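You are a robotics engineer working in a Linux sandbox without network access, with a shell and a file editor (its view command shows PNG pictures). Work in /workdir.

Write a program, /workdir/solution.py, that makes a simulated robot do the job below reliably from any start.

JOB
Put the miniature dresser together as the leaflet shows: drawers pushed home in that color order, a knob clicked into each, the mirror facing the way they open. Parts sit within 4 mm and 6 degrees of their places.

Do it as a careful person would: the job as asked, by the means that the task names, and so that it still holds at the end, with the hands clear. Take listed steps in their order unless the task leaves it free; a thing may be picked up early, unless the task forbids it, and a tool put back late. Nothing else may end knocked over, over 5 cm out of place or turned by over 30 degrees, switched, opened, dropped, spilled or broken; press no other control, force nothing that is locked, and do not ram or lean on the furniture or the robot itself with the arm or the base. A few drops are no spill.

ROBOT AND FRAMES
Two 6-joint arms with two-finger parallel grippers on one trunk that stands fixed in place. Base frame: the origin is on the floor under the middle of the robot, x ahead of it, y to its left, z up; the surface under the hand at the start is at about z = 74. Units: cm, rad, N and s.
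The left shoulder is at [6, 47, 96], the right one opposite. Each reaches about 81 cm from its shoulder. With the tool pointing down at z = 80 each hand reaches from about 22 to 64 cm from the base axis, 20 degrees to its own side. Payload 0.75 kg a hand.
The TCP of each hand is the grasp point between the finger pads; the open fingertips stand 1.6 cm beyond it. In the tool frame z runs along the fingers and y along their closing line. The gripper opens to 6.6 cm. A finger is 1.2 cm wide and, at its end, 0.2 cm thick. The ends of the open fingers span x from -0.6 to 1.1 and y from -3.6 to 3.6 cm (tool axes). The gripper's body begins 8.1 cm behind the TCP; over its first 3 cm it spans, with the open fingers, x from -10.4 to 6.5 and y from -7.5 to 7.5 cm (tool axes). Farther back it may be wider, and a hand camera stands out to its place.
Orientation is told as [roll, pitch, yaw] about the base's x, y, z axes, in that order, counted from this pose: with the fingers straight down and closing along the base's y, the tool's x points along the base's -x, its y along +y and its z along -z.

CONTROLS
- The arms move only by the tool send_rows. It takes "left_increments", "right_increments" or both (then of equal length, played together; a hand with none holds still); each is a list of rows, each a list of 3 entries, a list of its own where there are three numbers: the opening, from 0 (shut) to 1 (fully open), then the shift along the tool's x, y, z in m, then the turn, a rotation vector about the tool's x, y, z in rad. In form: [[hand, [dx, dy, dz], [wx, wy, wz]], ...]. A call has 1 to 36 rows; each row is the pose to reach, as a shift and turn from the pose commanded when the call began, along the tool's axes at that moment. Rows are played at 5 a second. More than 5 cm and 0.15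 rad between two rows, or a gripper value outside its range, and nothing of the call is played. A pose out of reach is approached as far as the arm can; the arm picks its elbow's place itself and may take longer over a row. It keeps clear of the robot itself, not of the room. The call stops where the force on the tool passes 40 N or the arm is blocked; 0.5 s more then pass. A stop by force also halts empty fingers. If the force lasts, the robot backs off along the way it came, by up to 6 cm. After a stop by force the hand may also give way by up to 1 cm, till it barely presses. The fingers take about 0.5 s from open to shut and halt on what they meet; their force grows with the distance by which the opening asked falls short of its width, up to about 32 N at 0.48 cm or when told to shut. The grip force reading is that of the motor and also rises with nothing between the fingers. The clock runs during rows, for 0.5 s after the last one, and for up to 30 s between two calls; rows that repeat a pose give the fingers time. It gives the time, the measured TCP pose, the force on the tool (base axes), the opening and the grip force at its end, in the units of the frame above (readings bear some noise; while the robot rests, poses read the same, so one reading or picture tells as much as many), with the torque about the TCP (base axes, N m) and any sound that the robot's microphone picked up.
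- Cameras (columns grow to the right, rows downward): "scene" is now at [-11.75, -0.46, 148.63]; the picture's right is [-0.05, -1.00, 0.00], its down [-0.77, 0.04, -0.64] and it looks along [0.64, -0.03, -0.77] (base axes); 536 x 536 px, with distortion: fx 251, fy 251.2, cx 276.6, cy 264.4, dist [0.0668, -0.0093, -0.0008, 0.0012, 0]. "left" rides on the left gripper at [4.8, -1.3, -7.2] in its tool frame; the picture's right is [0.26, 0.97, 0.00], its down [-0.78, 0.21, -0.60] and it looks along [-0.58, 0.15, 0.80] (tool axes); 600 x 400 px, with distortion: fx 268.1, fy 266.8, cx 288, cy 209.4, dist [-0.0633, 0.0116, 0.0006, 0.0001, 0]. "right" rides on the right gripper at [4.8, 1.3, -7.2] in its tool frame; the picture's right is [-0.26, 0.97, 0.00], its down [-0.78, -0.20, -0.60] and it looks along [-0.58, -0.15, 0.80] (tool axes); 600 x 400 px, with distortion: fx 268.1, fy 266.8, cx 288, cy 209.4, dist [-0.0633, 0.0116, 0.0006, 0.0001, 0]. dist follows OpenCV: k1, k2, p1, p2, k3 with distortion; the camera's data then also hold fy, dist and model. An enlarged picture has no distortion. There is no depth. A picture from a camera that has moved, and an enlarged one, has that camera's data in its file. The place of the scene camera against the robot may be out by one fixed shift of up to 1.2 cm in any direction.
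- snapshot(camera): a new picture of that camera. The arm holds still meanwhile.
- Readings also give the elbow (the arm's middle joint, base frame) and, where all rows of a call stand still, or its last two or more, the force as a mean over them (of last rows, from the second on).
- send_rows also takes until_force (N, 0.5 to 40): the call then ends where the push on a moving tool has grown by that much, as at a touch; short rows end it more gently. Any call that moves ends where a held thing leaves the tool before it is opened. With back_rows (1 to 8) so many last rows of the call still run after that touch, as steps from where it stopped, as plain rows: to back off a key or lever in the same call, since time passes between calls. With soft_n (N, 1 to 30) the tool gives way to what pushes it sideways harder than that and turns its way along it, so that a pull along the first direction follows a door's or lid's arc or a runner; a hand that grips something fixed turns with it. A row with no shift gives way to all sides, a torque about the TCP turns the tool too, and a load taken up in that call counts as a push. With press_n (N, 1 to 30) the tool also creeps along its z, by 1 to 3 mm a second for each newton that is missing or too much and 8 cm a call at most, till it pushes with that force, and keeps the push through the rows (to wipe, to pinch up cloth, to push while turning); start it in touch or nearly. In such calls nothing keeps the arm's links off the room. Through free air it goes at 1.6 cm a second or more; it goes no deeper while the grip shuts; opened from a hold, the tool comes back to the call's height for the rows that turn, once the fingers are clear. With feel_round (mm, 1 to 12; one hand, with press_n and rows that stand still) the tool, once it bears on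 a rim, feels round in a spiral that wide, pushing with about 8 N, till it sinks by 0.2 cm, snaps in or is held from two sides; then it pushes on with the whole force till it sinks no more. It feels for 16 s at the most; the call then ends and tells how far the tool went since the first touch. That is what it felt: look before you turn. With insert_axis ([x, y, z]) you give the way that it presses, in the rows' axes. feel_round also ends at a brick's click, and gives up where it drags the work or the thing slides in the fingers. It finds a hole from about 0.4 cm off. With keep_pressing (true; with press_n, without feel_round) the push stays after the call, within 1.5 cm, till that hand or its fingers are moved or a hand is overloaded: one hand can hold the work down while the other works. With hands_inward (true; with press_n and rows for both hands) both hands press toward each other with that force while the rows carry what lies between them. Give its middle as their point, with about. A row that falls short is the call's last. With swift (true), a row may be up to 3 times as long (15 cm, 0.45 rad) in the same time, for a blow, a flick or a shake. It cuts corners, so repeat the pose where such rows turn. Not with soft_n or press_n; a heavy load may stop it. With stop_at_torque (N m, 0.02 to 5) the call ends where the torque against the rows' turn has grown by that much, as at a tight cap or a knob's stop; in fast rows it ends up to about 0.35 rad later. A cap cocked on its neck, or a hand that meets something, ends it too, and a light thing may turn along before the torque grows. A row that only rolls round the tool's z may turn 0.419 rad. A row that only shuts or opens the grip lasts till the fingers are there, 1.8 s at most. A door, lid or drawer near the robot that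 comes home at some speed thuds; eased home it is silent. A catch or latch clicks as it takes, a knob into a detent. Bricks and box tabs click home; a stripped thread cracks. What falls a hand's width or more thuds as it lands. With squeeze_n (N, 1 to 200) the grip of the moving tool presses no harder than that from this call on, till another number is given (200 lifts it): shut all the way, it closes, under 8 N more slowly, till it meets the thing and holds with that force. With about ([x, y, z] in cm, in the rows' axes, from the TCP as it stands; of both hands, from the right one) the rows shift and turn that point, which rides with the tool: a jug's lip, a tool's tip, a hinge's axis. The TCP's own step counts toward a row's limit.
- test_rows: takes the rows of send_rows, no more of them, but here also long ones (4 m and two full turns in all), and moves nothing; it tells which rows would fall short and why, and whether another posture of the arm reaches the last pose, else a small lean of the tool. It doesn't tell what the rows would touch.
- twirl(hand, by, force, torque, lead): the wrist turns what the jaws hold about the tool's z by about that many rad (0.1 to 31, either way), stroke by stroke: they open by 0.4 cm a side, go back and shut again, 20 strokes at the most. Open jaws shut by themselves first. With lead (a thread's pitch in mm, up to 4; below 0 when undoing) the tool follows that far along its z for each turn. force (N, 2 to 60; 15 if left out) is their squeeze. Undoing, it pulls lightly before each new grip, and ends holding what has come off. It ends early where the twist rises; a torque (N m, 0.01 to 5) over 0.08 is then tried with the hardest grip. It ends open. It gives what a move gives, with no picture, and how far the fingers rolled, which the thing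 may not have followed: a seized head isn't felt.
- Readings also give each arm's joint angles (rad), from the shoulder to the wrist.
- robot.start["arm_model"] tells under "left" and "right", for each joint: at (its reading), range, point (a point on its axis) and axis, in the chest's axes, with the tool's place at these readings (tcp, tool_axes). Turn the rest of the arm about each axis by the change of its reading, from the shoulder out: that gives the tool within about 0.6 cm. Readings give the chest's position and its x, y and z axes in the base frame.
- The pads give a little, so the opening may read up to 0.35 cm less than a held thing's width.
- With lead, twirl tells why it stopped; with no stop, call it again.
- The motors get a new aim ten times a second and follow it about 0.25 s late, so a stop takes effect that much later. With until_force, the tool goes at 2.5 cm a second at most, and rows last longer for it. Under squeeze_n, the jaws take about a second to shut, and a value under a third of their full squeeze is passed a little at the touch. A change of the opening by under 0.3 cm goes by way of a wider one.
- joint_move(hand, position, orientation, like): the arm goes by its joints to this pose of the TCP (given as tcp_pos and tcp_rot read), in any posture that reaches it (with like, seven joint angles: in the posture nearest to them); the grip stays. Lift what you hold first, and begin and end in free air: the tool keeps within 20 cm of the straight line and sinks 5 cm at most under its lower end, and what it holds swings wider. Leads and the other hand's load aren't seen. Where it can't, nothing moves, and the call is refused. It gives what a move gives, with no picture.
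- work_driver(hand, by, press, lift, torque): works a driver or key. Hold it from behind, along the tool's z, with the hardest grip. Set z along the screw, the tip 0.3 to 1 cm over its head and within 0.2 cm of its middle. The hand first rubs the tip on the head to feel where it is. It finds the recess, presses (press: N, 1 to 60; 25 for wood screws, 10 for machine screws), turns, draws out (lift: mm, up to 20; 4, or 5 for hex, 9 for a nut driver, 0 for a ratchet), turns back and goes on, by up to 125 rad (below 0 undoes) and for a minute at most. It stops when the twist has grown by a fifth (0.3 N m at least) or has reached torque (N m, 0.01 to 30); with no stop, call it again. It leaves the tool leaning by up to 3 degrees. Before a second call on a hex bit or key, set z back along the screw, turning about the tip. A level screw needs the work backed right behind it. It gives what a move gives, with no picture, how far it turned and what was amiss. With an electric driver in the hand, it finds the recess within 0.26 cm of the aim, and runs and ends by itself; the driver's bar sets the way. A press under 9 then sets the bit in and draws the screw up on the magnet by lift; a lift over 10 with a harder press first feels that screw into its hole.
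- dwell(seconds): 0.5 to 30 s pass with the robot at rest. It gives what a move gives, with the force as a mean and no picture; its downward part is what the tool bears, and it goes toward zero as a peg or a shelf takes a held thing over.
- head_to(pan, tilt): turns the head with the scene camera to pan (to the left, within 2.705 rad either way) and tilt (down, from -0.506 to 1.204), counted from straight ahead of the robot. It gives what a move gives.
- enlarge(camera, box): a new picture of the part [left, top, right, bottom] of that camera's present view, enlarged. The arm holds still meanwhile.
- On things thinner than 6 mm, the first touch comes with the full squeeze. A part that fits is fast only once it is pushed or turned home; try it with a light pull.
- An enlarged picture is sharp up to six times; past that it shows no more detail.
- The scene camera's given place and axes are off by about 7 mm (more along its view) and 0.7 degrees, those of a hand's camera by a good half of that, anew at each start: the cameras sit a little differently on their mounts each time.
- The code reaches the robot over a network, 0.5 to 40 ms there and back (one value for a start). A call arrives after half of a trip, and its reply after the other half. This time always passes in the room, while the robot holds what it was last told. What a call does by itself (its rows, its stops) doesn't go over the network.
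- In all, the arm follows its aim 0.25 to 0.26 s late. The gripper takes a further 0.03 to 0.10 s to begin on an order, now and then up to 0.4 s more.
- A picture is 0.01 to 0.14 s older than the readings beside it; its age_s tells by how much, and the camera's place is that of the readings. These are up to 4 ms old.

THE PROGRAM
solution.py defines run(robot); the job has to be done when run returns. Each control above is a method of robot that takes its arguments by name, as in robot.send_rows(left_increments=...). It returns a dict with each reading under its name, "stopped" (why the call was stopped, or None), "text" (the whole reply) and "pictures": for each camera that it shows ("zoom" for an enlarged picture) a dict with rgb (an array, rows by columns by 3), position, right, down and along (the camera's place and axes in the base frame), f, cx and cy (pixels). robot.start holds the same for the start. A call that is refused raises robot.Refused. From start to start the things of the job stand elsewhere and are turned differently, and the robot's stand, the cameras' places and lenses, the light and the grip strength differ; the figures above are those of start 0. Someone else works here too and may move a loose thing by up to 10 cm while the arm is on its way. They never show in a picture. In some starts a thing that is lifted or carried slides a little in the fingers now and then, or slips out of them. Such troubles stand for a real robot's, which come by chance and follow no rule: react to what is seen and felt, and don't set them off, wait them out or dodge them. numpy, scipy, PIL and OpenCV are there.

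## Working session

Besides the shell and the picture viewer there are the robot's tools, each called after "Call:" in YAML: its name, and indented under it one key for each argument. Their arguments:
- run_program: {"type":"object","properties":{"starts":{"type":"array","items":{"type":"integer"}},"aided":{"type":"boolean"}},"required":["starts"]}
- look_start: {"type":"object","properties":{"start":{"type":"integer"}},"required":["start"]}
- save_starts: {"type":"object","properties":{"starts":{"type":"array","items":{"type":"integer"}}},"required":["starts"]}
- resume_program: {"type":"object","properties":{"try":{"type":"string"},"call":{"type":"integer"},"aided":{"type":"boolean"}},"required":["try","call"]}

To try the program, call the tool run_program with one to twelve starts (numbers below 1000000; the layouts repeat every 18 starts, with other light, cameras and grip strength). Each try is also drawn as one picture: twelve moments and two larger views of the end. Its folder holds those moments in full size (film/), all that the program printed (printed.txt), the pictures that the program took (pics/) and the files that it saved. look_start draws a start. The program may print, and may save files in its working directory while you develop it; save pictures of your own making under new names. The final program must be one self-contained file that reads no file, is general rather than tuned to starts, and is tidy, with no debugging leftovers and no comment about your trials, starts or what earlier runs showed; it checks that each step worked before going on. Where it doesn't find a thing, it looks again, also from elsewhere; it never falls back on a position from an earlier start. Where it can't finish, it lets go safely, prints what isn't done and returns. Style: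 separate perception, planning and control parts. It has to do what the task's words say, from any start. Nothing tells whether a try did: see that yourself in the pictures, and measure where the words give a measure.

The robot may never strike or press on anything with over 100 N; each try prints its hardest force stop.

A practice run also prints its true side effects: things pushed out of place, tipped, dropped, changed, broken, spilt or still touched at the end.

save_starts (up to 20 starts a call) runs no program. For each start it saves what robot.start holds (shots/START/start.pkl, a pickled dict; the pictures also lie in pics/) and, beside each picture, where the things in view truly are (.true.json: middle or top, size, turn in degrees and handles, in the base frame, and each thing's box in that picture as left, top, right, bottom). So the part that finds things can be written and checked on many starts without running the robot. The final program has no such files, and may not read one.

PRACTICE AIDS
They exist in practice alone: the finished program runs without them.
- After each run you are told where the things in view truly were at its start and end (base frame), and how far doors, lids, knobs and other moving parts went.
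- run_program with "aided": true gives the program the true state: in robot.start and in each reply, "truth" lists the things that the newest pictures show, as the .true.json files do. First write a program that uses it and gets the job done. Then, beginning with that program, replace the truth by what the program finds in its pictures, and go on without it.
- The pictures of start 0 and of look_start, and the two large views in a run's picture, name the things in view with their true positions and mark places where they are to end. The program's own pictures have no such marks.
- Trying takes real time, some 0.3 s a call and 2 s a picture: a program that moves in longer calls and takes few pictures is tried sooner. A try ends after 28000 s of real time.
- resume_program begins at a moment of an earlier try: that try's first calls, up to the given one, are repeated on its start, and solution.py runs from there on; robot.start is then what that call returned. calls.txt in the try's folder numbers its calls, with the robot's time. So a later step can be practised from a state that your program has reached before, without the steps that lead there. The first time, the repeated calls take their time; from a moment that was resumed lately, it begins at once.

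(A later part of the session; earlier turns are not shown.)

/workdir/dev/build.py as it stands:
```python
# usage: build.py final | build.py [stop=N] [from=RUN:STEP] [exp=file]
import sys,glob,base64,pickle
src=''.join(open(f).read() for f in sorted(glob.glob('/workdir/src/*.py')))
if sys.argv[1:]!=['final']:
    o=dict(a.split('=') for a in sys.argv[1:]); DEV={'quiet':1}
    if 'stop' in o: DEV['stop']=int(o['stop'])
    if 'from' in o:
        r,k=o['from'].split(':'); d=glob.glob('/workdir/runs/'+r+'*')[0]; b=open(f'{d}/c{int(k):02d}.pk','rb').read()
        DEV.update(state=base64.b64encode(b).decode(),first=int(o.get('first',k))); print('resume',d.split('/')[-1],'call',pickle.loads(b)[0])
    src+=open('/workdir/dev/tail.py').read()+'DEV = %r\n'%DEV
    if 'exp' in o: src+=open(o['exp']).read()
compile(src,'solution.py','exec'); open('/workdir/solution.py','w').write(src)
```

```bash
cd /workdir && export OMP_NUM_THREADS=1; ps aux | grep dry | head -3; cat /tmp/d1.txt | tail -3; pkill -f dev/dry.py; (python dev/dry.py 1 3 5 7 9 11 13 15 17 > /tmp/d1.txt 2>&1 &) ; python dev/dry.py 0 2 4 6 8 10 12 14 16 > /tmp/d2.txt 2>&1; cat /tmp/d1.txt /tmp/d2.txt | grep -v together
```

```text
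agent    13795  0.0  0.0   4320  2648 ?        S    11:43   0:00 grep dry
0 site 21.0 -1.0 caR[-1.5,14.7] shR shR shR caR[-1.4,10.5] toR* toR crL grL teL* teLw0.2 blL* blLw0.5 knR knR knR knR miR rows 2833 37s
The dresser is together.
2 site 21.0 -6.0 crL grL caR[-1.4,10.4] shR shR shR caR[-1.4,10.5] toR* toR crL grL teL* teLw0.5 blL* blLw0.5 knR knR knR knR miR rows 3030 43s
1 site 21.0 -3.0 knR caR[-1.4,10.5] shR shR shR caR[-1.4,10.5] toR* toR crLp* crL grL teLw0.5 blL* blLw0.5 knR knR knR knR miR rows 2983 45s
3 site 26.0 -7.0 crR teL knR caR[-1.4,10.5] shR shR shR caR[-1.5,10.0] toR crR grLw0.2 teLw0.2 !strain(straight) blLw0.5 knR knR knR knR miR rows 2925 44s
5 site 21.0 2.0 crLs blR knR caL[-1.4,10.4] shR shR shR caL[-1.5,10.0] toR* toR crL grL teLp* teLw-0.4 blR* blRw0.5 knR knR knR knR miR rows 3147 45s
7 site 21.0 -1.0 crL teL caL[-1.4,10.4] shR shR shR caR[-1.4,10.5] toR* toR crL grL teL* teLw0.5 blLw0.5 knR knR knR knR* knL miR rows 3032 42s
9 site 21.0 -3.0 knR caR[-1.4,10.5] shR shR shR caR[-1.4,10.5] toR* toR crL grL teL* teLw0.5 blL* blLw0.5 knR knR knR knR miR rows 2928 52s
11 site 26.0 2.0 caL[4.5,20.6]* caL[-1.5,10.0] shR shR shR knR caL[-1.4,10.5] toR* toR crL grL teLp* teLw-0.4 blL* blLw0.5 knR knR knR knR miR rows 2977 38s
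13 site 26.0 7.0 grL blL knR caL[-1.4,10.9] shR shR shR caL[-1.4,10.5] toR* toR crL grL teL* teLw-0.4 blR* blRw0.5 knR knR knR knR* knR miR rows 3207 50s
15 site 26.0 2.0 blL knR caL[4.5,20.6]* caL[-1.4,10.4] shR shR shR caL[-1.5,10.0] toR* toR crL grL teLp* teLw0.5 blL* blLw0.5 knR knR knR knR miR rows 3053 41s
17 site 26.0 2.0 blL knR knR caL[-1.5,10.0] shR shR shR caL[-1.5,10.0] toR* toR crL grL teLw0.5 blLw0.5 knR knR knR knR miR rows 2852 47s
0 site 21.0 -1.0 caR[-1.5,14.7] shR shR shR caR[-1.4,10.5] toR* toR crL grL teL* teLw0.2 blL* blLw0.5 knR knR knR knR miR rows 2833 38s
2 site 21.0 -6.0 crL grL caR[-1.4,10.4] shR shR shR caR[-1.4,10.5] toR* toR crL grL teL* teLw0.5 blL* blLw0.5 knR knR knR knR miR rows 3030 43s
4 site 21.0 2.0 crLp knR knR caL[4.5,20.5]* caL[-1.5,10.0] shR shR shR caL[-1.5,10.0] toR* toR crL grL teLw0.5 blRw0.5 knR knR knR knR miR rows 3057 48s
6 site 21.0 -1.0 crRs* crL caL[-1.5,14.7] shR shR shR knR caR[-1.4,10.5] toR crL grL teL* teLw-0.4 blL* blLw0.5 knR knR knR knR miR rows 3008 47s
8 site 21.0 -3.0 knR knR knR caR[-1.4,10.5] shR shR shR caR[-1.4,10.5] toR* toR crL grL teL* teLw-0.4 blL* blLw0.5 knR knR knR knR miR rows 3051 63s
10 site 26.0 2.0 crL blR knR knR caL[-1.4,10.9] shR shR shR caL[-1.4,10.5] toR* toR crL grLw-0.4 teL* teLw-0.1 blR* blRw0.5 knR knR knR knR miR rows 3198 51s
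12 site 26.0 2.0 blL knR caL[4.5,20.6]* caL[-1.5,10.0] shR shR shR caL[-1.5,10.0] toR* toR crLs grL teLw0.5 blL* blLw0.5 knR knR knR knR* knR miR rows 3053 54s
14 site 21.0 7.0 crLs knR caL[-1.4,10.4] shR shR shR caL[-1.4,10.4] toR* toR crL grL teLw0.2 blLw0.5 knR knR knR knR miR rows 2739 38s
16 site 21.0 -1.0 caR[-1.9,9.2] shR shR shR crR caR[-1.5,10.0] toR crR grL teLw0.5 blLw0.5 knR knR knR knR miR rows 2617 33s
```

```bash
cd /workdir && cp -r src src_v15 && python dev/build.py
```

```text
(no output)
```

Call:
run_program:
  starts: [70,71,75,56,64,49,76,78,79,80,81,83]
  aided: true

```text
start 70: the program ran to its end; ended at 715 s after 340 calls; force stops 0; side effects: none; picture: runs/032_start70/film.png
truly, at the start (base frame, cm): miniature dresser middle [38.3, 1.7, 85.7], turned -119.0 degrees; shelf board middle [40.0, -18.7, 78.6], turned -90.0 degrees; shelf board middle [46.0, -18.7, 78.6], turned -90.0 degrees; shelf board middle [52.0, -18.7, 78.6], turned -90.0 degrees; dresser top middle [46.3, -38.8, 75.2], turned 177.0 degrees; oval mirror middle [34.0, -18.7, 78.3], turned -90.0 degrees; blue drawer middle [29.9, 27.1, 78.4], turned -79.0 degrees; teal drawer middle [34.0, 14.5, 78.4], turned -1.0 degrees; green drawer middle [46.7, 26.4, 78.4], turned 9.0 degrees; cream drawer middle [52.8, 3.9, 78.4], turned 40.0 degrees; copper knob middle [30.3, -25.7, 75.4], turned 170.0 degrees; copper knob middle [27.6, -39.4, 75.4], turned -100.0 degrees; copper knob middle [27.2, -35.2, 75.4], turned -75.0 degrees; copper knob middle [27.2, -12.0, 75.4], turned -129.0 degrees; leaflet middle [64.2, 15.3, 99.5], turned -90.0 degrees; door key middle [36.3, 37.5, 77.5], turned -90.0 degrees
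truly, at the end (base frame, cm): miniature dresser middle [32.0, 2.7, 78.9], turned -89.0 degrees; shelf board middle [29.2, 2.7, 79.2], turned 91.0 degrees; shelf board middle [33.8, 2.8, 79.1], turned -89.0 degrees; shelf board middle [38.5, 2.9, 79.0], turned -89.0 degrees; dresser top middle [46.3, -38.8, 75.2], turned 177.0 degrees; oval mirror middle [34.0, -18.7, 78.3], turned -90.0 degrees; blue drawer middle [29.9, 27.1, 78.4], turned -79.0 degrees; teal drawer middle [34.0, 14.5, 78.4], turned -1.0 degrees; green drawer middle [46.7, 26.4, 78.4], turned 9.0 degrees; cream drawer middle [52.1, 6.5, 78.4], turned 61.0 degrees; copper knob middle [30.3, -25.7, 75.4], turned 170.0 degrees; copper knob middle [27.6, -39.4, 75.4], turned -100.0 degrees; copper knob middle [27.2, -35.2, 75.4], turned -75.0 degrees; copper knob middle [27.2, -12.0, 75.4], turned -129.0 degrees; door key middle [36.3, 37.5, 77.5], turned -90.0 degrees; thumb nut middle [33.0, 44.0, 74.8], turned 90.0 degrees
fit shelf 1: the shelf does not go in
stand the carcass up: the right arm stopped: stopped in row 8 (right hand): the held thing left the tool; the commanded pose is now the measured one
stand the carcass up: no way to move the carcass
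stand the carcass up: no way to move the carcass
stand the carcass up: no way to move the carcass
stand the carcass up: no way to move the carcass
stand the carcass up: no way to move the carcass
stand the carcass up: no way to move the carcass
Not done: stand the carcass up; fit the top; fit the cream drawer; fit the green drawer; fit the teal drawer; fit the blue drawer; make sure of shelf 3; make sure of shelf 2; fit the blue drawer's knob; fit the teal drawer's knob; fit the green drawer's knob; fit the cream drawer's knob; fit the mirror
== end #340 t=715 real=2992

start 71: the program ran to its end; ended at 1230 s after 680 calls; force stops 0; side effects: none; picture: runs/032_start71/film.png
truly, at the start (base frame, cm): miniature dresser middle [52.0, 7.3, 85.7], turned -73.0 degrees; shelf board middle [45.0, -13.7, 78.6], turned -90.0 degrees; shelf board middle [51.0, -13.7, 78.6], turned -90.0 degrees; shelf board middle [57.0, -13.7, 78.6], turned -90.0 degrees; dresser top middle [54.5, -28.4, 75.2], turned 0.0 degrees; oval mirror middle [39.0, -13.7, 78.3], turned -90.0 degrees; blue drawer middle [37.6, 15.2, 78.4], turned 120.0 degrees; teal drawer middle [51.3, 32.5, 78.4], turned 118.0 degrees; green drawer middle [35.0, 32.7, 78.4], turned -50.0 degrees; cream drawer middle [53.9, 20.8, 78.4], turned -164.0 degrees; copper knob middle [33.2, -5.8, 75.4], turned 116.0 degrees; copper knob middle [32.2, -25.1, 75.4], turned 115.0 degrees; copper knob middle [34.1, -16.8, 75.4], turned -157.0 degrees; copper knob middle [34.2, 5.8, 75.4], turned -74.0 degrees; leaflet middle [69.4, 17.6, 99.5], turned -90.0 degrees; door key middle [41.3, 42.5, 77.5], turned -90.0 degrees
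truly, at the end (base frame, cm): miniature dresser middle [46.4, 1.4, 85.7], turned -86.0 degrees; shelf board middle [46.1, 1.4, 82.7], turned -86.0 degrees; shelf board middle [46.1, 1.4, 87.4], turned -86.0 degrees; shelf board middle [46.1, 1.4, 92.1], turned -86.0 degrees; dresser top middle [46.3, 1.3, 97.8], turned -86.0 degrees; oval mirror middle [47.4, 1.4, 101.7], turned -86.0 degrees; blue drawer middle [46.1, 1.4, 80.3], turned -86.0 degrees; teal drawer middle [46.1, 1.4, 85.0], turned -86.0 degrees; green drawer middle [46.1, 1.4, 89.7], turned -86.0 degrees; cream drawer middle [46.1, 1.4, 94.4], turned -87.0 degrees; copper knob middle [41.1, 1.1, 94.4], turned 93.0 degrees; copper knob middle [41.1, 1.1, 80.3], turned 94.0 degrees; copper knob middle [41.0, 1.1, 85.0], turned 94.0 degrees; copper knob middle [41.1, 1.1, 89.7], turned -86.0 degrees; door key middle [41.3, 42.5, 77.5], turned -90.0 degrees; red t-shirt middle [41.6, -52.8, 77.4], its own corners (two of the hem, then the upper outer ends) [[32.8, -49.4, 74.2], [42.8, -62.1, 74.1], [45.2, -54.5, 74.1], [37.6, -44.3, 74.1]], the middle of its top edge [48.5, -48.3, 75.0], 21% lying open
fit the top: the top is not where it was thought to be
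The dresser is together.
== end #680 t=1229 real=2593

start 75: the program ran to its end; ended at 1208 s after 666 calls; force stops 0; side effects: none; picture: runs/032_start75/film.png
truly, at the start (base frame, cm): miniature dresser middle [55.3, -8.7, 85.7], turned -93.0 degrees; shelf board middle [45.0, -23.7, 78.6], turned -90.0 degrees; shelf board middle [51.0, -23.7, 78.6], turned -90.0 degrees; shelf board middle [57.0, -23.7, 78.6], turned -90.0 degrees; dresser top middle [53.2, -42.1, 75.2], turned -163.0 degrees; oval mirror middle [39.0, -23.7, 78.3], turned -90.0 degrees; blue drawer middle [42.0, 20.4, 78.4], turned 111.0 degrees; teal drawer middle [50.0, 4.0, 78.4], turned 2.0 degrees; green drawer middle [57.6, 19.2, 78.4], turned 99.0 degrees; cream drawer middle [45.8, -6.8, 78.4], turned 92.0 degrees; copper knob middle [42.1, -32.2, 75.4], turned -130.0 degrees; copper knob middle [37.5, -40.7, 75.8], turned 90.0 degrees; copper knob middle [32.0, -38.3, 75.4], turned 56.0 degrees; copper knob middle [36.8, -11.4, 75.4], turned 109.0 degrees; door key middle [41.3, 32.5, 77.5], turned -90.0 degrees; leaflet middle [69.2, 10.3, 99.5], turned -90.0 degrees
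truly, at the end (base frame, cm): miniature dresser middle [44.9, -8.3, 85.7], turned -89.0 degrees; shelf board middle [44.6, -8.3, 82.7], turned 91.0 degrees; shelf board middle [44.6, -8.3, 87.4], turned -89.0 degrees; shelf board middle [44.6, -8.3, 92.1], turned -89.0 degrees; dresser top middle [44.9, -8.3, 97.8], turned -89.0 degrees; oval mirror middle [46.1, -8.3, 101.7], turned -89.0 degrees; blue drawer middle [44.6, -8.2, 80.3], turned -89.0 degrees; teal drawer middle [44.6, -8.2, 85.0], turned -89.0 degrees; green drawer middle [44.6, -8.2, 89.7], turned -89.0 degrees; cream drawer middle [44.6, -8.2, 94.4], turned -89.0 degrees; copper knob middle [39.6, -8.3, 85.0], turned -89.0 degrees; copper knob middle [39.6, -8.3, 94.4], turned 91.0 degrees; copper knob middle [39.6, -8.4, 80.3], turned 91.0 degrees; copper knob middle [39.6, -8.3, 89.7], turned 91.0 degrees; door key middle [41.3, 32.5, 77.5], turned -90.0 degrees; thumb nut middle [38.0, 39.0, 74.8], turned 90.0 degrees
lay the carcass down: the knob is not where it was thought to be
The dresser is together.
== end #666 t=1207 real=2584

start 56: the program ran to its end; ended at 1172 s after 672 calls; force stops 0; side effects: none; picture: runs/032_start56/film.png
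truly, at the start (base frame, cm): miniature dresser middle [49.8, -12.2, 85.7], turned -90.0 degrees; shelf board middle [40.0, -28.7, 78.6], turned -90.0 degrees; shelf board middle [46.0, -28.7, 78.6], turned -90.0 degrees; shelf board middle [52.0, -28.7, 78.6], turned -90.0 degrees; dresser top middle [49.5, -43.4, 75.2], turned 0.0 degrees; oval mirror middle [34.0, -28.7, 78.3], turned -90.0 degrees; blue drawer middle [35.7, 15.0, 78.4], turned -90.0 degrees; teal drawer middle [50.6, 15.7, 78.4], turned 76.0 degrees; green drawer middle [30.2, -2.3, 78.4], turned 117.0 degrees; cream drawer middle [45.8, 2.2, 78.4], turned -31.0 degrees; copper knob middle [29.5, -25.7, 75.4], turned -25.0 degrees; copper knob middle [37.5, -16.1, 75.4], turned 32.0 degrees; copper knob middle [27.5, -31.6, 75.4], turned -159.0 degrees; door key middle [36.3, 27.5, 77.5], turned -90.0 degrees; leaflet middle [64.2, 5.3, 99.5], turned -90.0 degrees; thumb nut middle [33.0, 34.0, 74.8], turned 90.0 degrees
truly, at the end (base frame, cm): miniature dresser middle [46.0, -11.1, 85.7], turned -92.0 degrees; shelf board middle [45.8, -11.1, 82.7], turned -92.0 degrees; shelf board middle [45.8, -11.1, 87.4], turned 88.0 degrees; shelf board middle [45.8, -11.0, 92.1], turned -92.0 degrees; dresser top middle [45.9, -11.1, 97.8], turned -92.0 degrees; oval mirror middle [47.1, -11.1, 101.7], turned -92.0 degrees; blue drawer middle [45.8, -11.0, 80.3], turned -92.0 degrees; teal drawer middle [45.8, -11.0, 85.0], turned -92.0 degrees; green drawer middle [45.8, -11.0, 89.7], turned -92.0 degrees; cream drawer middle [45.8, -11.0, 94.4], turned -92.0 degrees; copper knob middle [40.7, -10.8, 80.3], turned -92.0 degrees; copper knob middle [40.7, -10.8, 85.0], turned -92.0 degrees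; copper knob middle [40.7, -10.8, 94.4], turned 88.0 degrees; copper knob middle [40.7, -10.8, 89.7], turned -92.0 degrees; thumb nut middle [33.0, 39.5, 74.8], turned 90.0 degrees; door key middle [36.3, 27.5, 77.5], turned -90.0 degrees
The dresser is together.
== end #672 t=1172 real=2448

start 64: the program ran to its end; ended at 1321 s after 765 calls; force stops 0; side effects: none; picture: runs/032_start64/film.png
truly, at the start (base frame, cm): miniature dresser middle [55.0, -3.0, 85.7], turned -98.0 degrees; shelf board middle [45.0, -23.7, 78.6], turned -90.0 degrees; shelf board middle [51.0, -23.7, 78.6], turned -90.0 degrees; shelf board middle [57.0, -23.7, 78.6], turned -90.0 degrees; dresser top middle [54.4, -40.6, 75.2], turned 59.0 degrees; oval mirror middle [39.0, -23.7, 78.3], turned -90.0 degrees; blue drawer middle [45.3, 0.0, 78.4], turned 90.0 degrees; teal drawer middle [55.3, 19.1, 78.4], turned -79.0 degrees; green drawer middle [47.5, 20.2, 78.4], turned 78.0 degrees; cream drawer middle [36.1, 13.6, 78.4], turned 37.0 degrees; copper knob middle [42.1, -10.6, 75.4], turned 50.0 degrees; copper knob middle [40.2, -45.4, 75.4], turned 140.0 degrees; copper knob middle [46.6, -8.3, 75.4], turned 93.0 degrees; copper knob middle [30.8, -45.2, 75.4], turned 71.0 degrees; door key middle [41.3, 32.5, 77.5], turned -90.0 degrees; leaflet middle [69.2, 10.3, 99.5], turned -90.0 degrees
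truly, at the end (base frame, cm): miniature dresser middle [46.2, 2.0, 85.7], turned -88.0 degrees; shelf board middle [45.9, 2.0, 82.7], turned -88.0 degrees; shelf board middle [45.9, 2.0, 87.4], turned -88.0 degrees; shelf board middle [45.8, 1.9, 92.1], turned -88.0 degrees; dresser top middle [46.1, 2.0, 97.8], turned -88.0 degrees; oval mirror middle [47.3, 2.1, 101.7], turned -88.0 degrees; blue drawer middle [45.9, 2.1, 80.3], turned -88.0 degrees; teal drawer middle [45.9, 2.1, 85.0], turned -88.0 degrees; green drawer middle [45.9, 2.1, 89.7], turned -88.0 degrees; cream drawer middle [45.9, 2.1, 94.4], turned -88.0 degrees; copper knob middle [40.9, 1.9, 89.7], turned 92.0 degrees; copper knob middle [40.9, 1.9, 80.3], turned -88.0 degrees; copper knob middle [40.9, 1.9, 94.4], turned -88.0 degrees; copper knob middle [40.9, 1.9, 85.0], turned 92.0 degrees; door key middle [41.3, 32.5, 77.5], turned -90.0 degrees; thumb nut middle [38.0, 39.0, 74.8], turned 90.0 degrees
lay the carcass down: the knob is not where it was thought to be
The dresser is together.
== end #765 t=1320 real=2735

start 49: the program ran to its end; ended at 1392 s after 766 calls; force stops 0; side effects: none; picture: runs/032_start49/film.png
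truly, at the start (base frame, cm): miniature dresser middle [53.9, 7.2, 85.7], turned -87.0 degrees; shelf board middle [45.0, -8.7, 78.6], turned -90.0 degrees; shelf board middle [51.0, -8.7, 78.6], turned -90.0 degrees; shelf board middle [57.0, -8.7, 78.6], turned -90.0 degrees; dresser top middle [54.6, -23.4, 75.2], turned 0.0 degrees; oval mirror middle [39.0, -8.7, 78.3], turned -90.0 degrees; blue drawer middle [47.6, 21.5, 78.4], turned -156.0 degrees; teal drawer middle [47.3, 39.3, 78.4], turned -52.0 degrees; green drawer middle [32.8, 13.5, 78.4], turned -101.0 degrees; cream drawer middle [35.7, 29.6, 78.4], turned 55.0 degrees; copper knob middle [33.1, -26.9, 75.4], turned 135.0 degrees; copper knob middle [43.9, 6.3, 75.4], turned -4.0 degrees; copper knob middle [45.9, -26.3, 74.8], turned 91.0 degrees; leaflet middle [69.1, 25.3, 99.5], turned -90.0 degrees; door key middle [41.2, 47.5, 77.5], turned -90.0 degrees; thumb nut middle [38.0, 54.0, 74.8], turned 90.0 degrees
truly, at the end (base frame, cm): miniature dresser middle [46.5, 6.5, 85.7], turned -88.0 degrees; shelf board middle [46.2, 6.5, 82.7], turned -88.0 degrees; shelf board middle [46.2, 6.5, 87.4], turned -88.0 degrees; shelf board middle [46.2, 6.5, 92.1], turned -87.0 degrees; dresser top middle [46.4, 6.5, 97.8], turned -88.0 degrees; oval mirror middle [47.5, 6.5, 101.7], turned -89.0 degrees; blue drawer middle [46.2, 6.6, 80.3], turned -88.0 degrees; teal drawer middle [46.2, 6.6, 85.0], turned -88.0 degrees; green drawer middle [46.2, 6.6, 89.7], turned -88.0 degrees; cream drawer middle [46.2, 6.6, 94.4], turned -88.0 degrees; copper knob middle [41.2, 6.4, 80.3], turned 92.0 degrees; copper knob middle [41.2, 6.4, 89.7], turned -88.0 degrees; copper knob middle [41.2, 6.4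, 85.0], turned 92.0 degrees; copper knob middle [41.2, 6.4, 94.4], turned -88.0 degrees; door key middle [41.2, 47.5, 77.5], turned -90.0 degrees; red t-shirt middle [41.6, -47.8, 77.4], its own corners (two of the hem, then the upper outer ends) [[32.8, -44.4, 74.2], [42.8, -57.1, 74.1], [45.2, -49.5, 74.1], [37.6, -39.3, 74.1]], the middle of its top edge [48.5, -43.2, 75.0], 21% lying open
The dresser is together.
== end #766 t=1391 real=2955

start 76: the program ran to its end; ended at 1234 s after 695 calls; force stops 0; side effects: none; picture: runs/032_start76/film.png
truly, at the start (base frame, cm): miniature dresser middle [44.7, 0.5, 85.7], turned 92.0 degrees; shelf board middle [40.0, -13.7, 78.6], turned -90.0 degrees; shelf board middle [46.0, -13.7, 78.6], turned -90.0 degrees; shelf board middle [52.0, -13.7, 78.6], turned -90.0 degrees; dresser top middle [49.5, -28.4, 75.2], turned 0.0 degrees; oval mirror middle [34.0, -13.7, 78.3], turned -90.0 degrees; blue drawer middle [35.9, 16.8, 78.4], turned -178.0 degrees; teal drawer middle [46.0, 25.6, 78.4], turned 81.0 degrees; green drawer middle [34.9, 33.2, 78.4], turned -125.0 degrees; cream drawer middle [51.6, 11.9, 78.4], turned -171.0 degrees; copper knob middle [30.3, 9.9, 75.4], turned 65.0 degrees; copper knob middle [28.1, -31.6, 75.4], turned -76.0 degrees; copper knob middle [32.5, -2.6, 75.4], turned 136.0 degrees; leaflet middle [64.1, 20.3, 99.5], turned -90.0 degrees
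truly, at the end (base frame, cm): miniature dresser middle [46.2, 2.3, 85.7], turned -91.0 degrees; shelf board middle [46.0, 2.3, 82.7], turned -91.0 degrees; shelf board middle [46.0, 2.3, 87.4], turned -91.0 degrees; shelf board middle [46.0, 2.3, 92.1], turned -91.0 degrees; dresser top middle [46.1, 2.2, 97.8], turned -91.0 degrees; oval mirror middle [47.3, 2.2, 101.7], turned -91.0 degrees; blue drawer middle [46.0, 2.4, 80.3], turned -91.0 degrees; teal drawer middle [46.0, 2.4, 85.0], turned -91.0 degrees; green drawer middle [46.0, 2.3, 89.7], turned -91.0 degrees; cream drawer middle [46.0, 2.4, 94.4], turned -91.0 degrees; copper knob middle [41.0, 2.5, 94.4], turned 89.0 degrees; copper knob middle [41.0, 2.5, 80.3], turned -91.0 degrees; copper knob middle [41.0, 2.5, 85.0], turned -91.0 degrees; copper knob middle [40.9, 2.5, 89.7], turned -91.0 degrees; door key middle [36.2, 42.5, 77.5], turned -90.0 degrees; red t-shirt middle [36.6, -52.8, 77.4], its own corners (two of the hem, then the upper outer ends) [[27.8, -49.4, 74.2], [37.8, -62.1, 74.1], [40.2, -54.5, 74.1], [32.6, -44.3, 74.1]], the middle of its top edge [43.5, -48.2, 75.0], 21% lying open
lay the carcass down: the knob is not where it was thought to be
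The dresser is together.
== end #695 t=1233 real=2552

start 78: the program ran to its end; ended at 1284 s after 684 calls; force stops 0; side effects: none; picture: runs/032_start78/film.png
truly, at the start (base frame, cm): miniature dresser middle [34.6, 3.2, 85.7], turned -157.0 degrees; shelf board middle [40.0, -18.7, 78.6], turned -90.0 degrees; shelf board middle [46.0, -18.7, 78.6], turned -90.0 degrees; shelf board middle [52.0, -18.7, 78.6], turned -90.0 degrees; dresser top middle [49.2, -35.1, 75.2], turned 175.0 degrees; oval mirror middle [34.0, -18.7, 78.3], turned -90.0 degrees; blue drawer middle [50.5, 30.9, 78.4], turned -24.0 degrees; teal drawer middle [44.7, 18.5, 78.4], turned -12.0 degrees; green drawer middle [31.9, 23.6, 78.4], turned -33.0 degrees; cream drawer middle [49.9, -2.5, 78.4], turned -79.0 degrees; copper knob middle [29.6, -28.8, 75.4], turned 110.0 degrees; copper knob middle [29.2, -17.4, 75.4], turned 71.0 degrees; copper knob middle [54.9, -11.1, 75.4], turned 22.0 degrees; copper knob middle [27.8, -40.3, 75.4], turned -24.0 degrees; leaflet middle [64.2, 15.3, 99.5], turned -90.0 degrees; door key middle [36.2, 37.5, 77.5], turned -90.0 degrees
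truly, at the end (base frame, cm): miniature dresser middle [46.6, 0.4, 85.7], turned -85.0 degrees; shelf board middle [46.4, 0.4, 82.7], turned 95.0 degrees; shelf board middle [46.4, 0.5, 87.4], turned -85.0 degrees; shelf board middle [46.4, 0.5, 92.1], turned -85.0 degrees; dresser top middle [46.6, 0.4, 97.8], turned -85.0 degrees; oval mirror middle [34.0, -18.7, 78.3], turned -90.0 degrees; blue drawer middle [46.4, 0.5, 80.3], turned -85.0 degrees; teal drawer middle [46.3, 0.5, 85.0], turned -85.0 degrees; green drawer middle [46.4, 0.5, 89.7], turned -85.0 degrees; cream drawer middle [46.4, 0.5, 94.4], turned -85.0 degrees; copper knob middle [41.4, 0.0, 80.3], turned 95.0 degrees; copper knob middle [41.4, 0.0, 89.7], turned -84.0 degrees; copper knob middle [55.2, -5.9, 74.9], turned -1.0 degrees; copper knob middle [41.3, 0.0, 85.0], turned -85.0 degrees; door key middle [36.2, 37.5, 77.5], turned -90.0 degrees; thumb nut middle [33.0, 44.0, 74.8], turned 90.0 degrees
lay the carcass down: the cream has shifted in the fingers
lay the carcass down: the left arm stopped: stopped in row 8 (left hand): the held thing left the tool; the commanded pose is now the measured one
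stand the carcass up: the knob is not where it was thought to be
fit the cream drawer's knob: no way to move the knob
fit the cream drawer's knob: no way to move the knob
fit the cream drawer's knob: no way to move the knob
fit the cream drawer's knob: no way to move the knob
fit the cream drawer's knob: no way to move the knob
fit the cream drawer's knob: no way to move the knob
fit the cream drawer's knob: no way to move the knob
Not done: fit the cream drawer's knob; fit the mirror
== end #684 t=1283 real=2648

start 79: the program ran to its end; ended at 1170 s after 660 calls; force stops 0; side effects: none; picture: runs/032_start79/film.png
truly, at the start (base frame, cm): miniature dresser middle [49.8, -2.2, 85.7], turned -90.0 degrees; shelf board middle [40.0, -18.7, 78.6], turned -90.0 degrees; shelf board middle [46.0, -18.7, 78.6], turned -90.0 degrees; shelf board middle [52.0, -18.7, 78.6], turned -90.0 degrees; dresser top middle [49.5, -33.4, 75.2], turned 0.0 degrees; oval mirror middle [34.0, -18.7, 78.3], turned -90.0 degrees; blue drawer middle [37.8, 18.6, 78.4], turned 163.0 degrees; teal drawer middle [50.9, 12.5, 78.4], turned -56.0 degrees; green drawer middle [48.6, 30.3, 78.4], turned -5.0 degrees; cream drawer middle [33.2, -0.2, 78.4], turned -93.0 degrees; copper knob middle [35.7, -26.2, 75.4], turned -131.0 degrees; copper knob middle [39.1, -27.9, 75.4], turned -81.0 degrees; copper knob middle [28.3, -24.7, 75.4], turned 17.0 degrees; copper knob middle [43.1, -11.3, 75.4], turned -54.0 degrees; leaflet middle [64.2, 15.3, 99.5], turned -90.0 degrees; red t-shirt middle [36.6, -57.8, 77.4], its own corners (two of the hem, then the upper outer ends) [[27.8, -54.4, 74.2], [37.8, -67.1, 74.1], [40.2, -59.5, 74.1], [32.6, -49.3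, 74.1]], the middle of its top edge [43.5, -53.3, 75.0], 21% lying open
truly, at the end (base frame, cm): miniature dresser middle [47.0, -1.0, 85.7], turned -89.0 degrees; shelf board middle [46.7, -1.0, 82.7], turned 91.0 degrees; shelf board middle [46.7, -1.0, 87.4], turned -89.0 degrees; shelf board middle [46.7, -1.0, 92.1], turned -89.0 degrees; dresser top middle [46.9, -1.0, 97.8], turned -89.0 degrees; oval mirror middle [34.0, -18.7, 78.3], turned -90.0 degrees; blue drawer middle [46.8, -0.9, 80.3], turned -89.0 degrees; teal drawer middle [46.7, -0.9, 85.0], turned -89.0 degrees; green drawer middle [46.8, -0.9, 89.7], turned -89.0 degrees; cream drawer middle [46.8, -1.1, 94.4], turned -89.0 degrees; copper knob middle [41.7, -1.0, 85.0], turned -89.0 degrees; copper knob middle [41.7, -1.0, 80.3], turned 91.0 degrees; copper knob middle [28.3, -24.7, 75.4], turned 17.0 degrees; copper knob middle [41.7, -1.0, 89.7], turned 91.0 degrees; door key middle [36.3, 37.5, 77.5], turned -90.0 degrees; thumb nut middle [33.0, 44.0, 74.8], turned 90.0 degrees
fit the teal drawer: it found no way there; nothing moved
fit the teal drawer: it found no way there; nothing moved
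fit the cream drawer's knob: no way to move the knob
fit the cream drawer's knob: no way to move the knob
fit the cream drawer's knob: no way to move the knob
fit the cream drawer's knob: no way to move the knob
fit the cream drawer's knob: no way to move the knob
fit the cream drawer's knob: no way to move the knob
fit the cream drawer's knob: no way to move the knob
Not done: fit the cream drawer's knob; fit the mirror
== end #658 t=1169 real=2565

start 80: the program ran to its end; ended at 1292 s after 703 calls; force stops 0; side effects: none; picture: runs/032_start80/film.png
truly, at the start (base frame, cm): miniature dresser middle [50.3, -3.2, 85.7], turned -87.0 degrees; shelf board middle [40.0, -18.7, 78.6], turned -90.0 degrees; shelf board middle [46.0, -18.7, 78.6], turned -90.0 degrees; shelf board middle [52.0, -18.7, 78.6], turned -90.0 degrees; dresser top middle [48.8, -35.6, 75.2], turned -22.0 degrees; oval mirror middle [34.0, -18.7, 78.3], turned -90.0 degrees; blue drawer middle [38.5, 11.4, 78.4], turned -142.0 degrees; teal drawer middle [46.2, 34.4, 78.4], turned 179.0 degrees; green drawer middle [33.6, 30.4, 78.4], turned -180.0 degrees; cream drawer middle [48.9, 22.0, 78.4], turned -24.0 degrees; copper knob middle [34.3, -4.2, 75.4], turned 45.0 degrees; copper knob middle [34.8, -0.1, 75.4], turned -62.0 degrees; copper knob middle [39.1, 0.9, 75.4], turned -55.0 degrees; copper knob middle [26.9, -27.7, 75.4], turned 47.0 degrees; leaflet middle [64.2, 15.3, 99.5], turned -90.0 degrees; door key middle [36.2, 37.5, 77.5], turned -90.0 degrees
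truly, at the end (base frame, cm): miniature dresser middle [46.1, -2.8, 85.7], turned -88.0 degrees; shelf board middle [45.9, -2.8, 82.7], turned 92.0 degrees; shelf board middle [45.8, -2.7, 87.4], turned -88.0 degrees; shelf board middle [45.9, -2.7, 92.1], turned -88.0 degrees; dresser top middle [46.1, -2.8, 97.8], turned -88.0 degrees; oval mirror middle [47.2, -2.7, 101.7], turned -88.0 degrees; blue drawer middle [45.9, -2.7, 80.3], turned -88.0 degrees; teal drawer middle [45.9, -2.7, 85.0], turned -88.0 degrees; green drawer middle [45.8, -2.7, 89.7], turned -88.0 degrees; cream drawer middle [45.9, -2.9, 94.4], turned -88.0 degrees; copper knob middle [40.7, -2.9, 89.7], turned 92.0 degrees; copper knob middle [40.9, -3.0, 94.4], turned 92.0 degrees; copper knob middle [40.8, -2.9, 85.0], turned 92.0 degrees; copper knob middle [40.8, -2.9, 80.3], turned 92.0 degrees; door key middle [36.2, 37.5, 77.5], turned -90.0 degrees; thumb nut middle [33.0, 44.0, 74.8], turned 90.0 degrees
lay the carcass down: the knob is not where it was thought to be
The dresser is together.
== end #703 t=1291 real=2638

start 81: the program ran to its end; ended at 1245 s after 700 calls; force stops 0; side effects: none; picture: runs/032_start81/film.png
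truly, at the start (base frame, cm): miniature dresser middle [44.1, -4.6, 85.7], turned -88.0 degrees; shelf board middle [40.0, -18.7, 78.6], turned -90.0 degrees; shelf board middle [46.0, -18.7, 78.6], turned -90.0 degrees; shelf board middle [52.0, -18.7, 78.6], turned -90.0 degrees; dresser top middle [49.9, -35.1, 75.2], turned 0.0 degrees; oval mirror middle [34.0, -18.7, 78.3], turned -90.0 degrees; blue drawer middle [36.6, 11.7, 78.4], turned -109.0 degrees; teal drawer middle [48.8, 26.0, 78.4], turned -106.0 degrees; green drawer middle [33.8, 25.0, 78.4], turned -90.0 degrees; cream drawer middle [49.2, 12.5, 78.4], turned -92.0 degrees; copper knob middle [29.1, 3.2, 75.4], turned 176.0 degrees; copper knob middle [30.9, -26.2, 75.4], turned 73.0 degrees; copper knob middle [40.1, -27.8, 75.4], turned 81.0 degrees; leaflet middle [64.2, 15.3, 99.5], turned -90.0 degrees; door key middle [36.3, 37.5, 77.5], turned -90.0 degrees
truly, at the end (base frame, cm): miniature dresser middle [44.0, -2.8, 85.7], turned -91.0 degrees; shelf board middle [43.7, -2.8, 82.7], turned -91.0 degrees; shelf board middle [43.7, -2.8, 87.4], turned -91.0 degrees; shelf board middle [43.7, -2.7, 92.1], turned -91.0 degrees; dresser top middle [43.9, -2.7, 97.8], turned -91.0 degrees; oval mirror middle [45.1, -2.7, 101.7], turned -91.0 degrees; blue drawer middle [43.8, -2.7, 80.3], turned -91.0 degrees; teal drawer middle [43.8, -2.7, 85.0], turned -91.0 degrees; green drawer middle [43.8, -2.7, 89.7], turned -91.0 degrees; cream drawer middle [43.8, -2.7, 94.4], turned -91.0 degrees; copper knob middle [38.7, -2.6, 80.3], turned -91.0 degrees; copper knob middle [38.7, -2.6, 94.4], turned 89.0 degrees; copper knob middle [38.7, -2.6, 85.0], turned 89.0 degrees; copper knob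 middle [38.7, -2.6, 89.7], turned -91.0 degrees; door key middle [36.3, 37.5, 77.5], turned -90.0 degrees; thumb nut middle [33.0, 44.0, 74.8], turned 90.0 degrees
The dresser is together.
== end #700 t=1244 real=2578

start 83: the program ran to its end; ended at 1190 s after 671 calls; force stops 0; side effects: none; picture: runs/032_start83/film.png
truly, at the start (base frame, cm): miniature dresser middle [39.7, 3.1, 85.7], turned 3.0 degrees; shelf board middle [45.0, -13.7, 78.6], turned -90.0 degrees; shelf board middle [51.0, -13.7, 78.6], turned -90.0 degrees; shelf board middle [57.0, -13.7, 78.6], turned -90.0 degrees; dresser top middle [54.3, -28.4, 75.2], turned 1.0 degrees; oval mirror middle [39.0, -13.7, 78.3], turned -90.0 degrees; blue drawer middle [39.8, 17.0, 78.4], turned -100.0 degrees; teal drawer middle [58.2, 27.8, 78.4], turned -82.0 degrees; green drawer middle [45.7, 30.0, 78.4], turned -68.0 degrees; cream drawer middle [57.6, 16.1, 78.4], turned -17.0 degrees; copper knob middle [32.7, -24.5, 75.4], turned -117.0 degrees; copper knob middle [60.2, -7.3, 75.4], turned -82.0 degrees; copper knob middle [60.6, -20.0, 75.4], turned -47.0 degrees; copper knob middle [34.0, -11.1, 75.4], turned 12.0 degrees; leaflet middle [69.2, 20.3, 99.5], turned -90.0 degrees; door key middle [41.3, 42.5, 77.5], turned -90.0 degrees
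truly, at the end (base frame, cm): miniature dresser middle [45.8, 1.4, 85.7], turned -90.0 degrees; shelf board middle [45.5, 1.4, 82.7], turned -90.0 degrees; shelf board middle [45.5, 1.4, 87.4], turned -90.0 degrees; shelf board middle [45.5, 1.5, 92.1], turned -90.0 degrees; dresser top middle [45.7, 1.5, 97.8], turned -90.0 degrees; oval mirror middle [46.8, 1.5, 101.7], turned -90.0 degrees; blue drawer middle [45.5, 1.5, 80.3], turned -90.0 degrees; teal drawer middle [45.5, 1.5, 85.0], turned -90.0 degrees; green drawer middle [45.5, 1.5, 89.7], turned -90.0 degrees; cream drawer middle [45.5, 1.5, 94.4], turned -90.0 degrees; copper knob middle [40.5, 1.5, 80.3], turned -90.0 degrees; copper knob middle [40.5, 1.5, 89.7], turned -90.0 degrees; copper knob middle [40.5, 1.5, 94.4], turned 90.0 degrees; copper knob middle [40.5, 1.5, 85.0], turned -90.0 degrees; door key middle [41.3, 42.5, 77.5], turned -90.0 degrees; thumb nut middle [38.0, 49.0, 74.8], turned 90.0 degrees
fit the cream drawer: the left arm cannot reach a pose
The dresser is together.
== end #671 t=1189 real=2374
```

```bash
cd /workdir; grep -n "^==" runs/032_start70/trace.txt | tail -12; sed -n '/== 5 stand/,$p' runs/032_start70/trace.txt | cut -c1-220 | head -50; echo; grep -n "found\|^== 1[6-9]\|plan knob" runs/032_start79/trace.txt | cut -c1-200
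```

```text
36:== 2 fit shelf 1  #58 t=116 real=194
155:== 2 fit shelf 1  #185 t=319 real=529 c50
182:== 3 fit shelf 2  #223 t=382 real=641
210:== 4 fit shelf 3  #259 t=437 real=730
238:== 5 stand the carcass up  #295 t=494 real=832
244:== 5 stand the carcass up  #302 t=514 real=864 c51
249:== 5 stand the carcass up  #310 t=525 real=1178 c52
252:== 5 stand the carcass up  #315 t=557 real=1727 c53
255:== 5 stand the carcass up  #320 t=588 real=2156 c54
258:== 5 stand the carcass up  #325 t=620 real=2539 c55
261:== 5 stand the carcass up  #330 t=652 real=2759 c56
266:== end #340 t=715 real=2992
== 5 stand the carcass up  #295 t=494 real=832
   plan cream right last=True from [52.  3. 82.] along [ 0.44  0.25 -0.86] to [ 27. -23.  82.] along [-0.32 -0.39 -0.86] cam [-0.39 -0.77  0.5 ] 5.1s
   #297 look r 0.82/190 hand 0.10 0.3 | cream q0.96 0.07 0.4  1.5s 
   #300 fingers (0,) -> 3.96
   #302 STOP stopped in row 8 (right hand): the held thing left the tool; the commanded pose is now the measured one
stand the carcass up: the right arm stopped: stopped in row 8 (right hand): the held thing left the tool; the commanded pose is now the measured one
== 5 stand the carcass up  #302 t=514 real=864 c51
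   #304 fingers (5.8,) -> 5.79
   #310 found cream [51.6  6.1 78.5] z[-0.87  0.49 -0.  ] x[0.49 0.87 0.  ]
   #310 survey missing [] moved [] 23.1s
stand the carcass up: no way to move the carcass
== 5 stand the carcass up  #310 t=525 real=1178 c52
   #315 survey missing [] moved [] 6.1s
stand the carcass up: no way to move the carcass
== 5 stand the carcass up  #315 t=557 real=1727 c53
   #320 survey missing [] moved [] 4.5s
stand the carcass up: no way to move the carcass
== 5 stand the carcass up  #320 t=588 real=2156 c54
   #325 survey missing [] moved [] 3.9s
stand the carcass up: no way to move the carcass
== 5 stand the carcass up  #325 t=620 real=2539 c55
   #330 survey missing [] moved [] 4.1s
stand the carcass up: no way to move the carcass
== 5 stand the carcass up  #330 t=652 real=2759 c56
   #335 survey missing [] moved [] 3.2s
stand the carcass up: no way to move the carcass
   #340 survey missing [] moved [] 4.8s
Not done: stand the carcass up; fit the top; fit the cream drawer; fit the green drawer; fit the teal drawer; fit the blue drawer; make sure of shelf 3; make sure of shelf 2; fit the blue drawer's knob; fit the teal draw
== end #340 t=715 real=2992

2:   #10 found cream [32.2  0.4 78.5] z[ 1.   -0.03  0.  ] x[-0.03 -1.    0.  ]
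3:   #10 found green [47.4 31.  78.5] z[0.08 1.   0.  ] x[ 1.   -0.08  0.  ]
4:   #10 found teal [49.8 13.3 78.5] z[ 0.82  0.57 -0.  ] x[ 0.57 -0.82 -0.  ]
5:   #10 found blue [36.6 19.3 78.5] z[-0.29 -0.96 -0.  ] x[-0.96  0.29  0.  ]
6:   #10 found carcass [48.9 -1.4 85.7] z[0. 0. 1.] x[ 0.01 -1.    0.  ]
7:   #10 found top [ 49.  -32.8  75.2] z[0. 0. 1.] x[ 1.    0.01 -0.  ]
8:   #10 found holder [ 34.4 -32.7  74.6] z[0. 0. 1.] x[ 1.    0.01 -0.  ]
10:   #11 found knob [ 42.3 -10.6  75.4] z[0. 0. 1.] x[ 1.    0.01 -0.  ]
12:   #12 found knob [ 27.6 -24.3  75.4] z[ 0. -0. -1.] x[1.   0.02 0.  ]
14:   #13 found knob [ 35.1 -25.7  75.4] z[-0. -0.  1.] x[1. 0. 0.]
16:   #14 found knob [ 38.5 -27.3  75.4] z[-0.  0.  1.] x[1. 0. 0.]
236:fit the teal drawer: it found no way there; nothing moved
243:fit the teal drawer: it found no way there; nothing moved
308:== 16 fit the blue drawer's knob  #497 t=902 real=1861
309:   plan knob right last=True from [ 39. -28.  77.] along [-0.    0.5  -0.87] to [39. -0. 81.] along [ 0.87  0.02 -0.5 ] cam [-0.5  -0.01 -0.87] 8.9s
337:== 17 fit the teal drawer's knob  #539 t=973 real=2039
338:   plan knob right last=True from [ 35. -26.  77.] along [-0.    0.64 -0.77] to [39. -0. 86.] along [ 0.76  0.02 -0.64] cam [0.64 0.02 0.76] 4.1s
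361:== 18 fit the green drawer's knob  #577 t=1038 real=2181
362:   plan knob right last=True from [ 42. -11.  77.] along [-0.    0.34 -0.94] to [39. -0. 90.] along [ 0.94  0.02 -0.34] cam [-0.34 -0.01 -0.94] 8.5s
387:== 19 fit the cream drawer's knob  #616 t=1104 real=2343
389:== 19 fit the cream drawer's knob  #616 t=1104 real=2355 c52
393:== 19 fit the cream drawer's knob  #622 t=1114 real=2401 c53
397:== 19 fit the cream drawer's knob  #628 t=1124 real=2437 c54
401:== 19 fit the cream drawer's knob  #634 t=1133 real=2458 c55
405:== 19 fit the cream drawer's knob  #640 t=1142 real=2489 c56
409:== 19 fit the cream drawer's knob  #646 t=1151 real=2518 c57
```

```bash
cd /workdir && sed -n '/== 1 lay/,/== 2 /p' runs/032_start78/trace.txt | cut -c1-200 | head -60;  sed -n '/== 5 stand/,/== 9 /p' runs/032_start78/trace.txt | cut -c1-200 | head -60
```

```text
== 1 lay the carcass down  #35 t=67 real=136
   plan cream right last=False from [50. -4. 83.] along [ 0.25  0.31 -0.92] to [26. 14. 83.] along [ 0.3   0.26 -0.92] cam [-0.08  0.97  0.25] 5.0s
   #37 look r 0.84/286 hand 0.10 0.3 | cream q0.88 0.07 0.2  2.3s 
   #39 look r 0.87/285 hand 0.02 0.2 | cream q0.89 0.05 0.1  1.7s 
   #42 fingers (0,) -> 3.90
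   #47 look r 0.84/260 0.72/307 hand 0.23 0.3 | cream q0.68 0.37 9.1  11.3s WIDE
lay the carcass down: the cream has shifted in the fingers
== 1 lay the carcass down  #47 t=95 real=188 c50
   #55 survey missing [] moved [] 5.2s
   plan cream right last=False from [ 25. -42. 110.] along [-0.02 -0.02 -1.  ] to [48. -6. 82.] along [ 0.15  0.26 -0.95] cam [-0.03  0.96  0.26] 1.0s
   #59 look r 0.83/235 0.82/480 hand 0.09 0.2 | cream q0.75 0.07 4.6  2.8s WIDE
   #61 fingers (6.2,) -> 6.22
   #63 look r 0.85/311 hand 0.04 0.0 | cream q0.94 0.68 0.1  1.9s WIDE
   #67 survey missing [] moved [] 4.4s
   plan cream left last=False from [49. -0. 83.] along [ 0.   -0.71 -0.71] to [31. 17. 83.] along [-0.35 -0.61 -0.71] cam [ 0.35  0.61 -0.71] 26.7s
   #69 look l 0.87/224 hand 0.15 0.3 | cream q0.93 0.09 0.1  2.0s 
   #72 fingers (0,) -> 3.95
   #74 STOP stopped in row 8 (left hand): the held thing left the tool; the commanded pose is now the measured one
lay the carcass down: the left arm stopped: stopped in row 8 (left hand): the held thing left the tool; the commanded pose is now the measured one
== 1 lay the carcass down  #74 t=162 real=306 c51
   #75 fingers (5.8,) -> 5.78
   #82 survey missing ['cream'] moved [] 19.4s
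   plan carcass left last=True from [39.  7. 89.] along [ 0.33 -0.8  -0.5 ] to [35.  6. 82.] along [-0.51 -0.   -0.86] cam [-0.86 -0.    0.51] 0.3s
   #84 look l 0.82/107 hand 0.06 0.1 | carcass q0.78 0.04 0.1  2.5s 
   #87 fingers (0,) -> 0.88
   #90 look l 0.85/207 0.79/481 hand 0.08 0.1 | carcass q0.73 0.29 1.1  3.3s 
   #93 look l 0.85/221 0.79/473 hand 0.04 0.1 | carcass q0.72 0.01 0.0  4.5s 
   #96 fingers (3.0,) -> 2.98
   #99 look l 0.84/219 0.79/499 hand 0.03 0.1 | carcass q0.72 0.07 0.1  4.5s 
   #103 found cream [49.5  7.4 78.5] z[1.   0.04 0.  ] x[ 0.04 -1.   -0.  ]
   #103 survey missing [] moved [] 5.3s
== 2 fit shelf 1  #103 t=213 real=394
== 5 stand the carcass up  #199 t=374 real=652
   plan cream left last=True from [49.  8. 84.] along [ 0.02 -0.34 -0.94] to [29. 14. 84.] along [-0.34  0.   -0.94] cam [-0.94  0.    0.34] 1.9s
   #201 look l 0.86/388 hand 0.08 0.2 | cream q0.90 0.08 0.1  2.4s 
   #204 fingers (0,) -> 4.00
   #208 look l 0.84/318 0.83/534 hand 0.04 0.2 | cream q0.88 0.14 0.6  3.3s 
   #210 fingers (5.8,) -> 5.80
   #212 look l 0.89/370 hand 0.03 0.1 | cream q0.94 0.35 0.2  1.5s 
   #216 survey missing [] moved [] 4.7s
   plan knob right last=True from [ 54. -12.  77.] along [ 0.64  0.   -0.77] to [ 37. -32.  78.] along [-0.23  0.6  -0.77] cam [ 0.28 -0.71 -0.64] 19.4s
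   #218 look r FAIL hand 0.00 0.0 | knob q0.00 0.00 0.0  8.0s 
stand the carcass up: the knob is not where it was thought to be
== 5 stand the carcass up  #218 t=415 real=740 c52
   #225 confirm 0.71 -> 0.85 knob [54.9 -7.1 74.8] z[ 0.06  1.   -0.  ] x[-0.  0.  1.]
   #225 found knob [54.9 -7.1 74.8] z[ 0.06  1.   -0.  ] x[-0.  0.  1.]
   #225 survey missing [] moved [] 23.9s
   plan carcass right last=True from [30. -5. 82.] along [-0.27  0.01 -0.96] to [42. -6. 85.] along [ 0.97  0.   -0.26] cam [0.26 0.   0.97] 1.9s
   #227 look r 0.82/315 hand 0.06 0.1 | carcass q0.73 0.07 0.1  2.4s 
   #230 fingers (0,) -> 0.88
   #233 look r 0.77/201 0.86/442 hand 0.12 0.3 | carcass q0.76 0.47 2.2  6.3s 
   #236 look r 0.76/198 0.85/447 hand 0.01 0.0 | carcass q0.75 0.02 0.1  3.3s 
   #239 fingers (3.0,) -> 2.98
   #242 look r 0.80/326 0.86/500 hand 0.10 0.1 | carcass q0.77 0.06 0.5  5.5s 
   #247 front []
   #247 survey missing [] moved [] 7.0s
== 9 fit the top  #247 t=460 real=843
```

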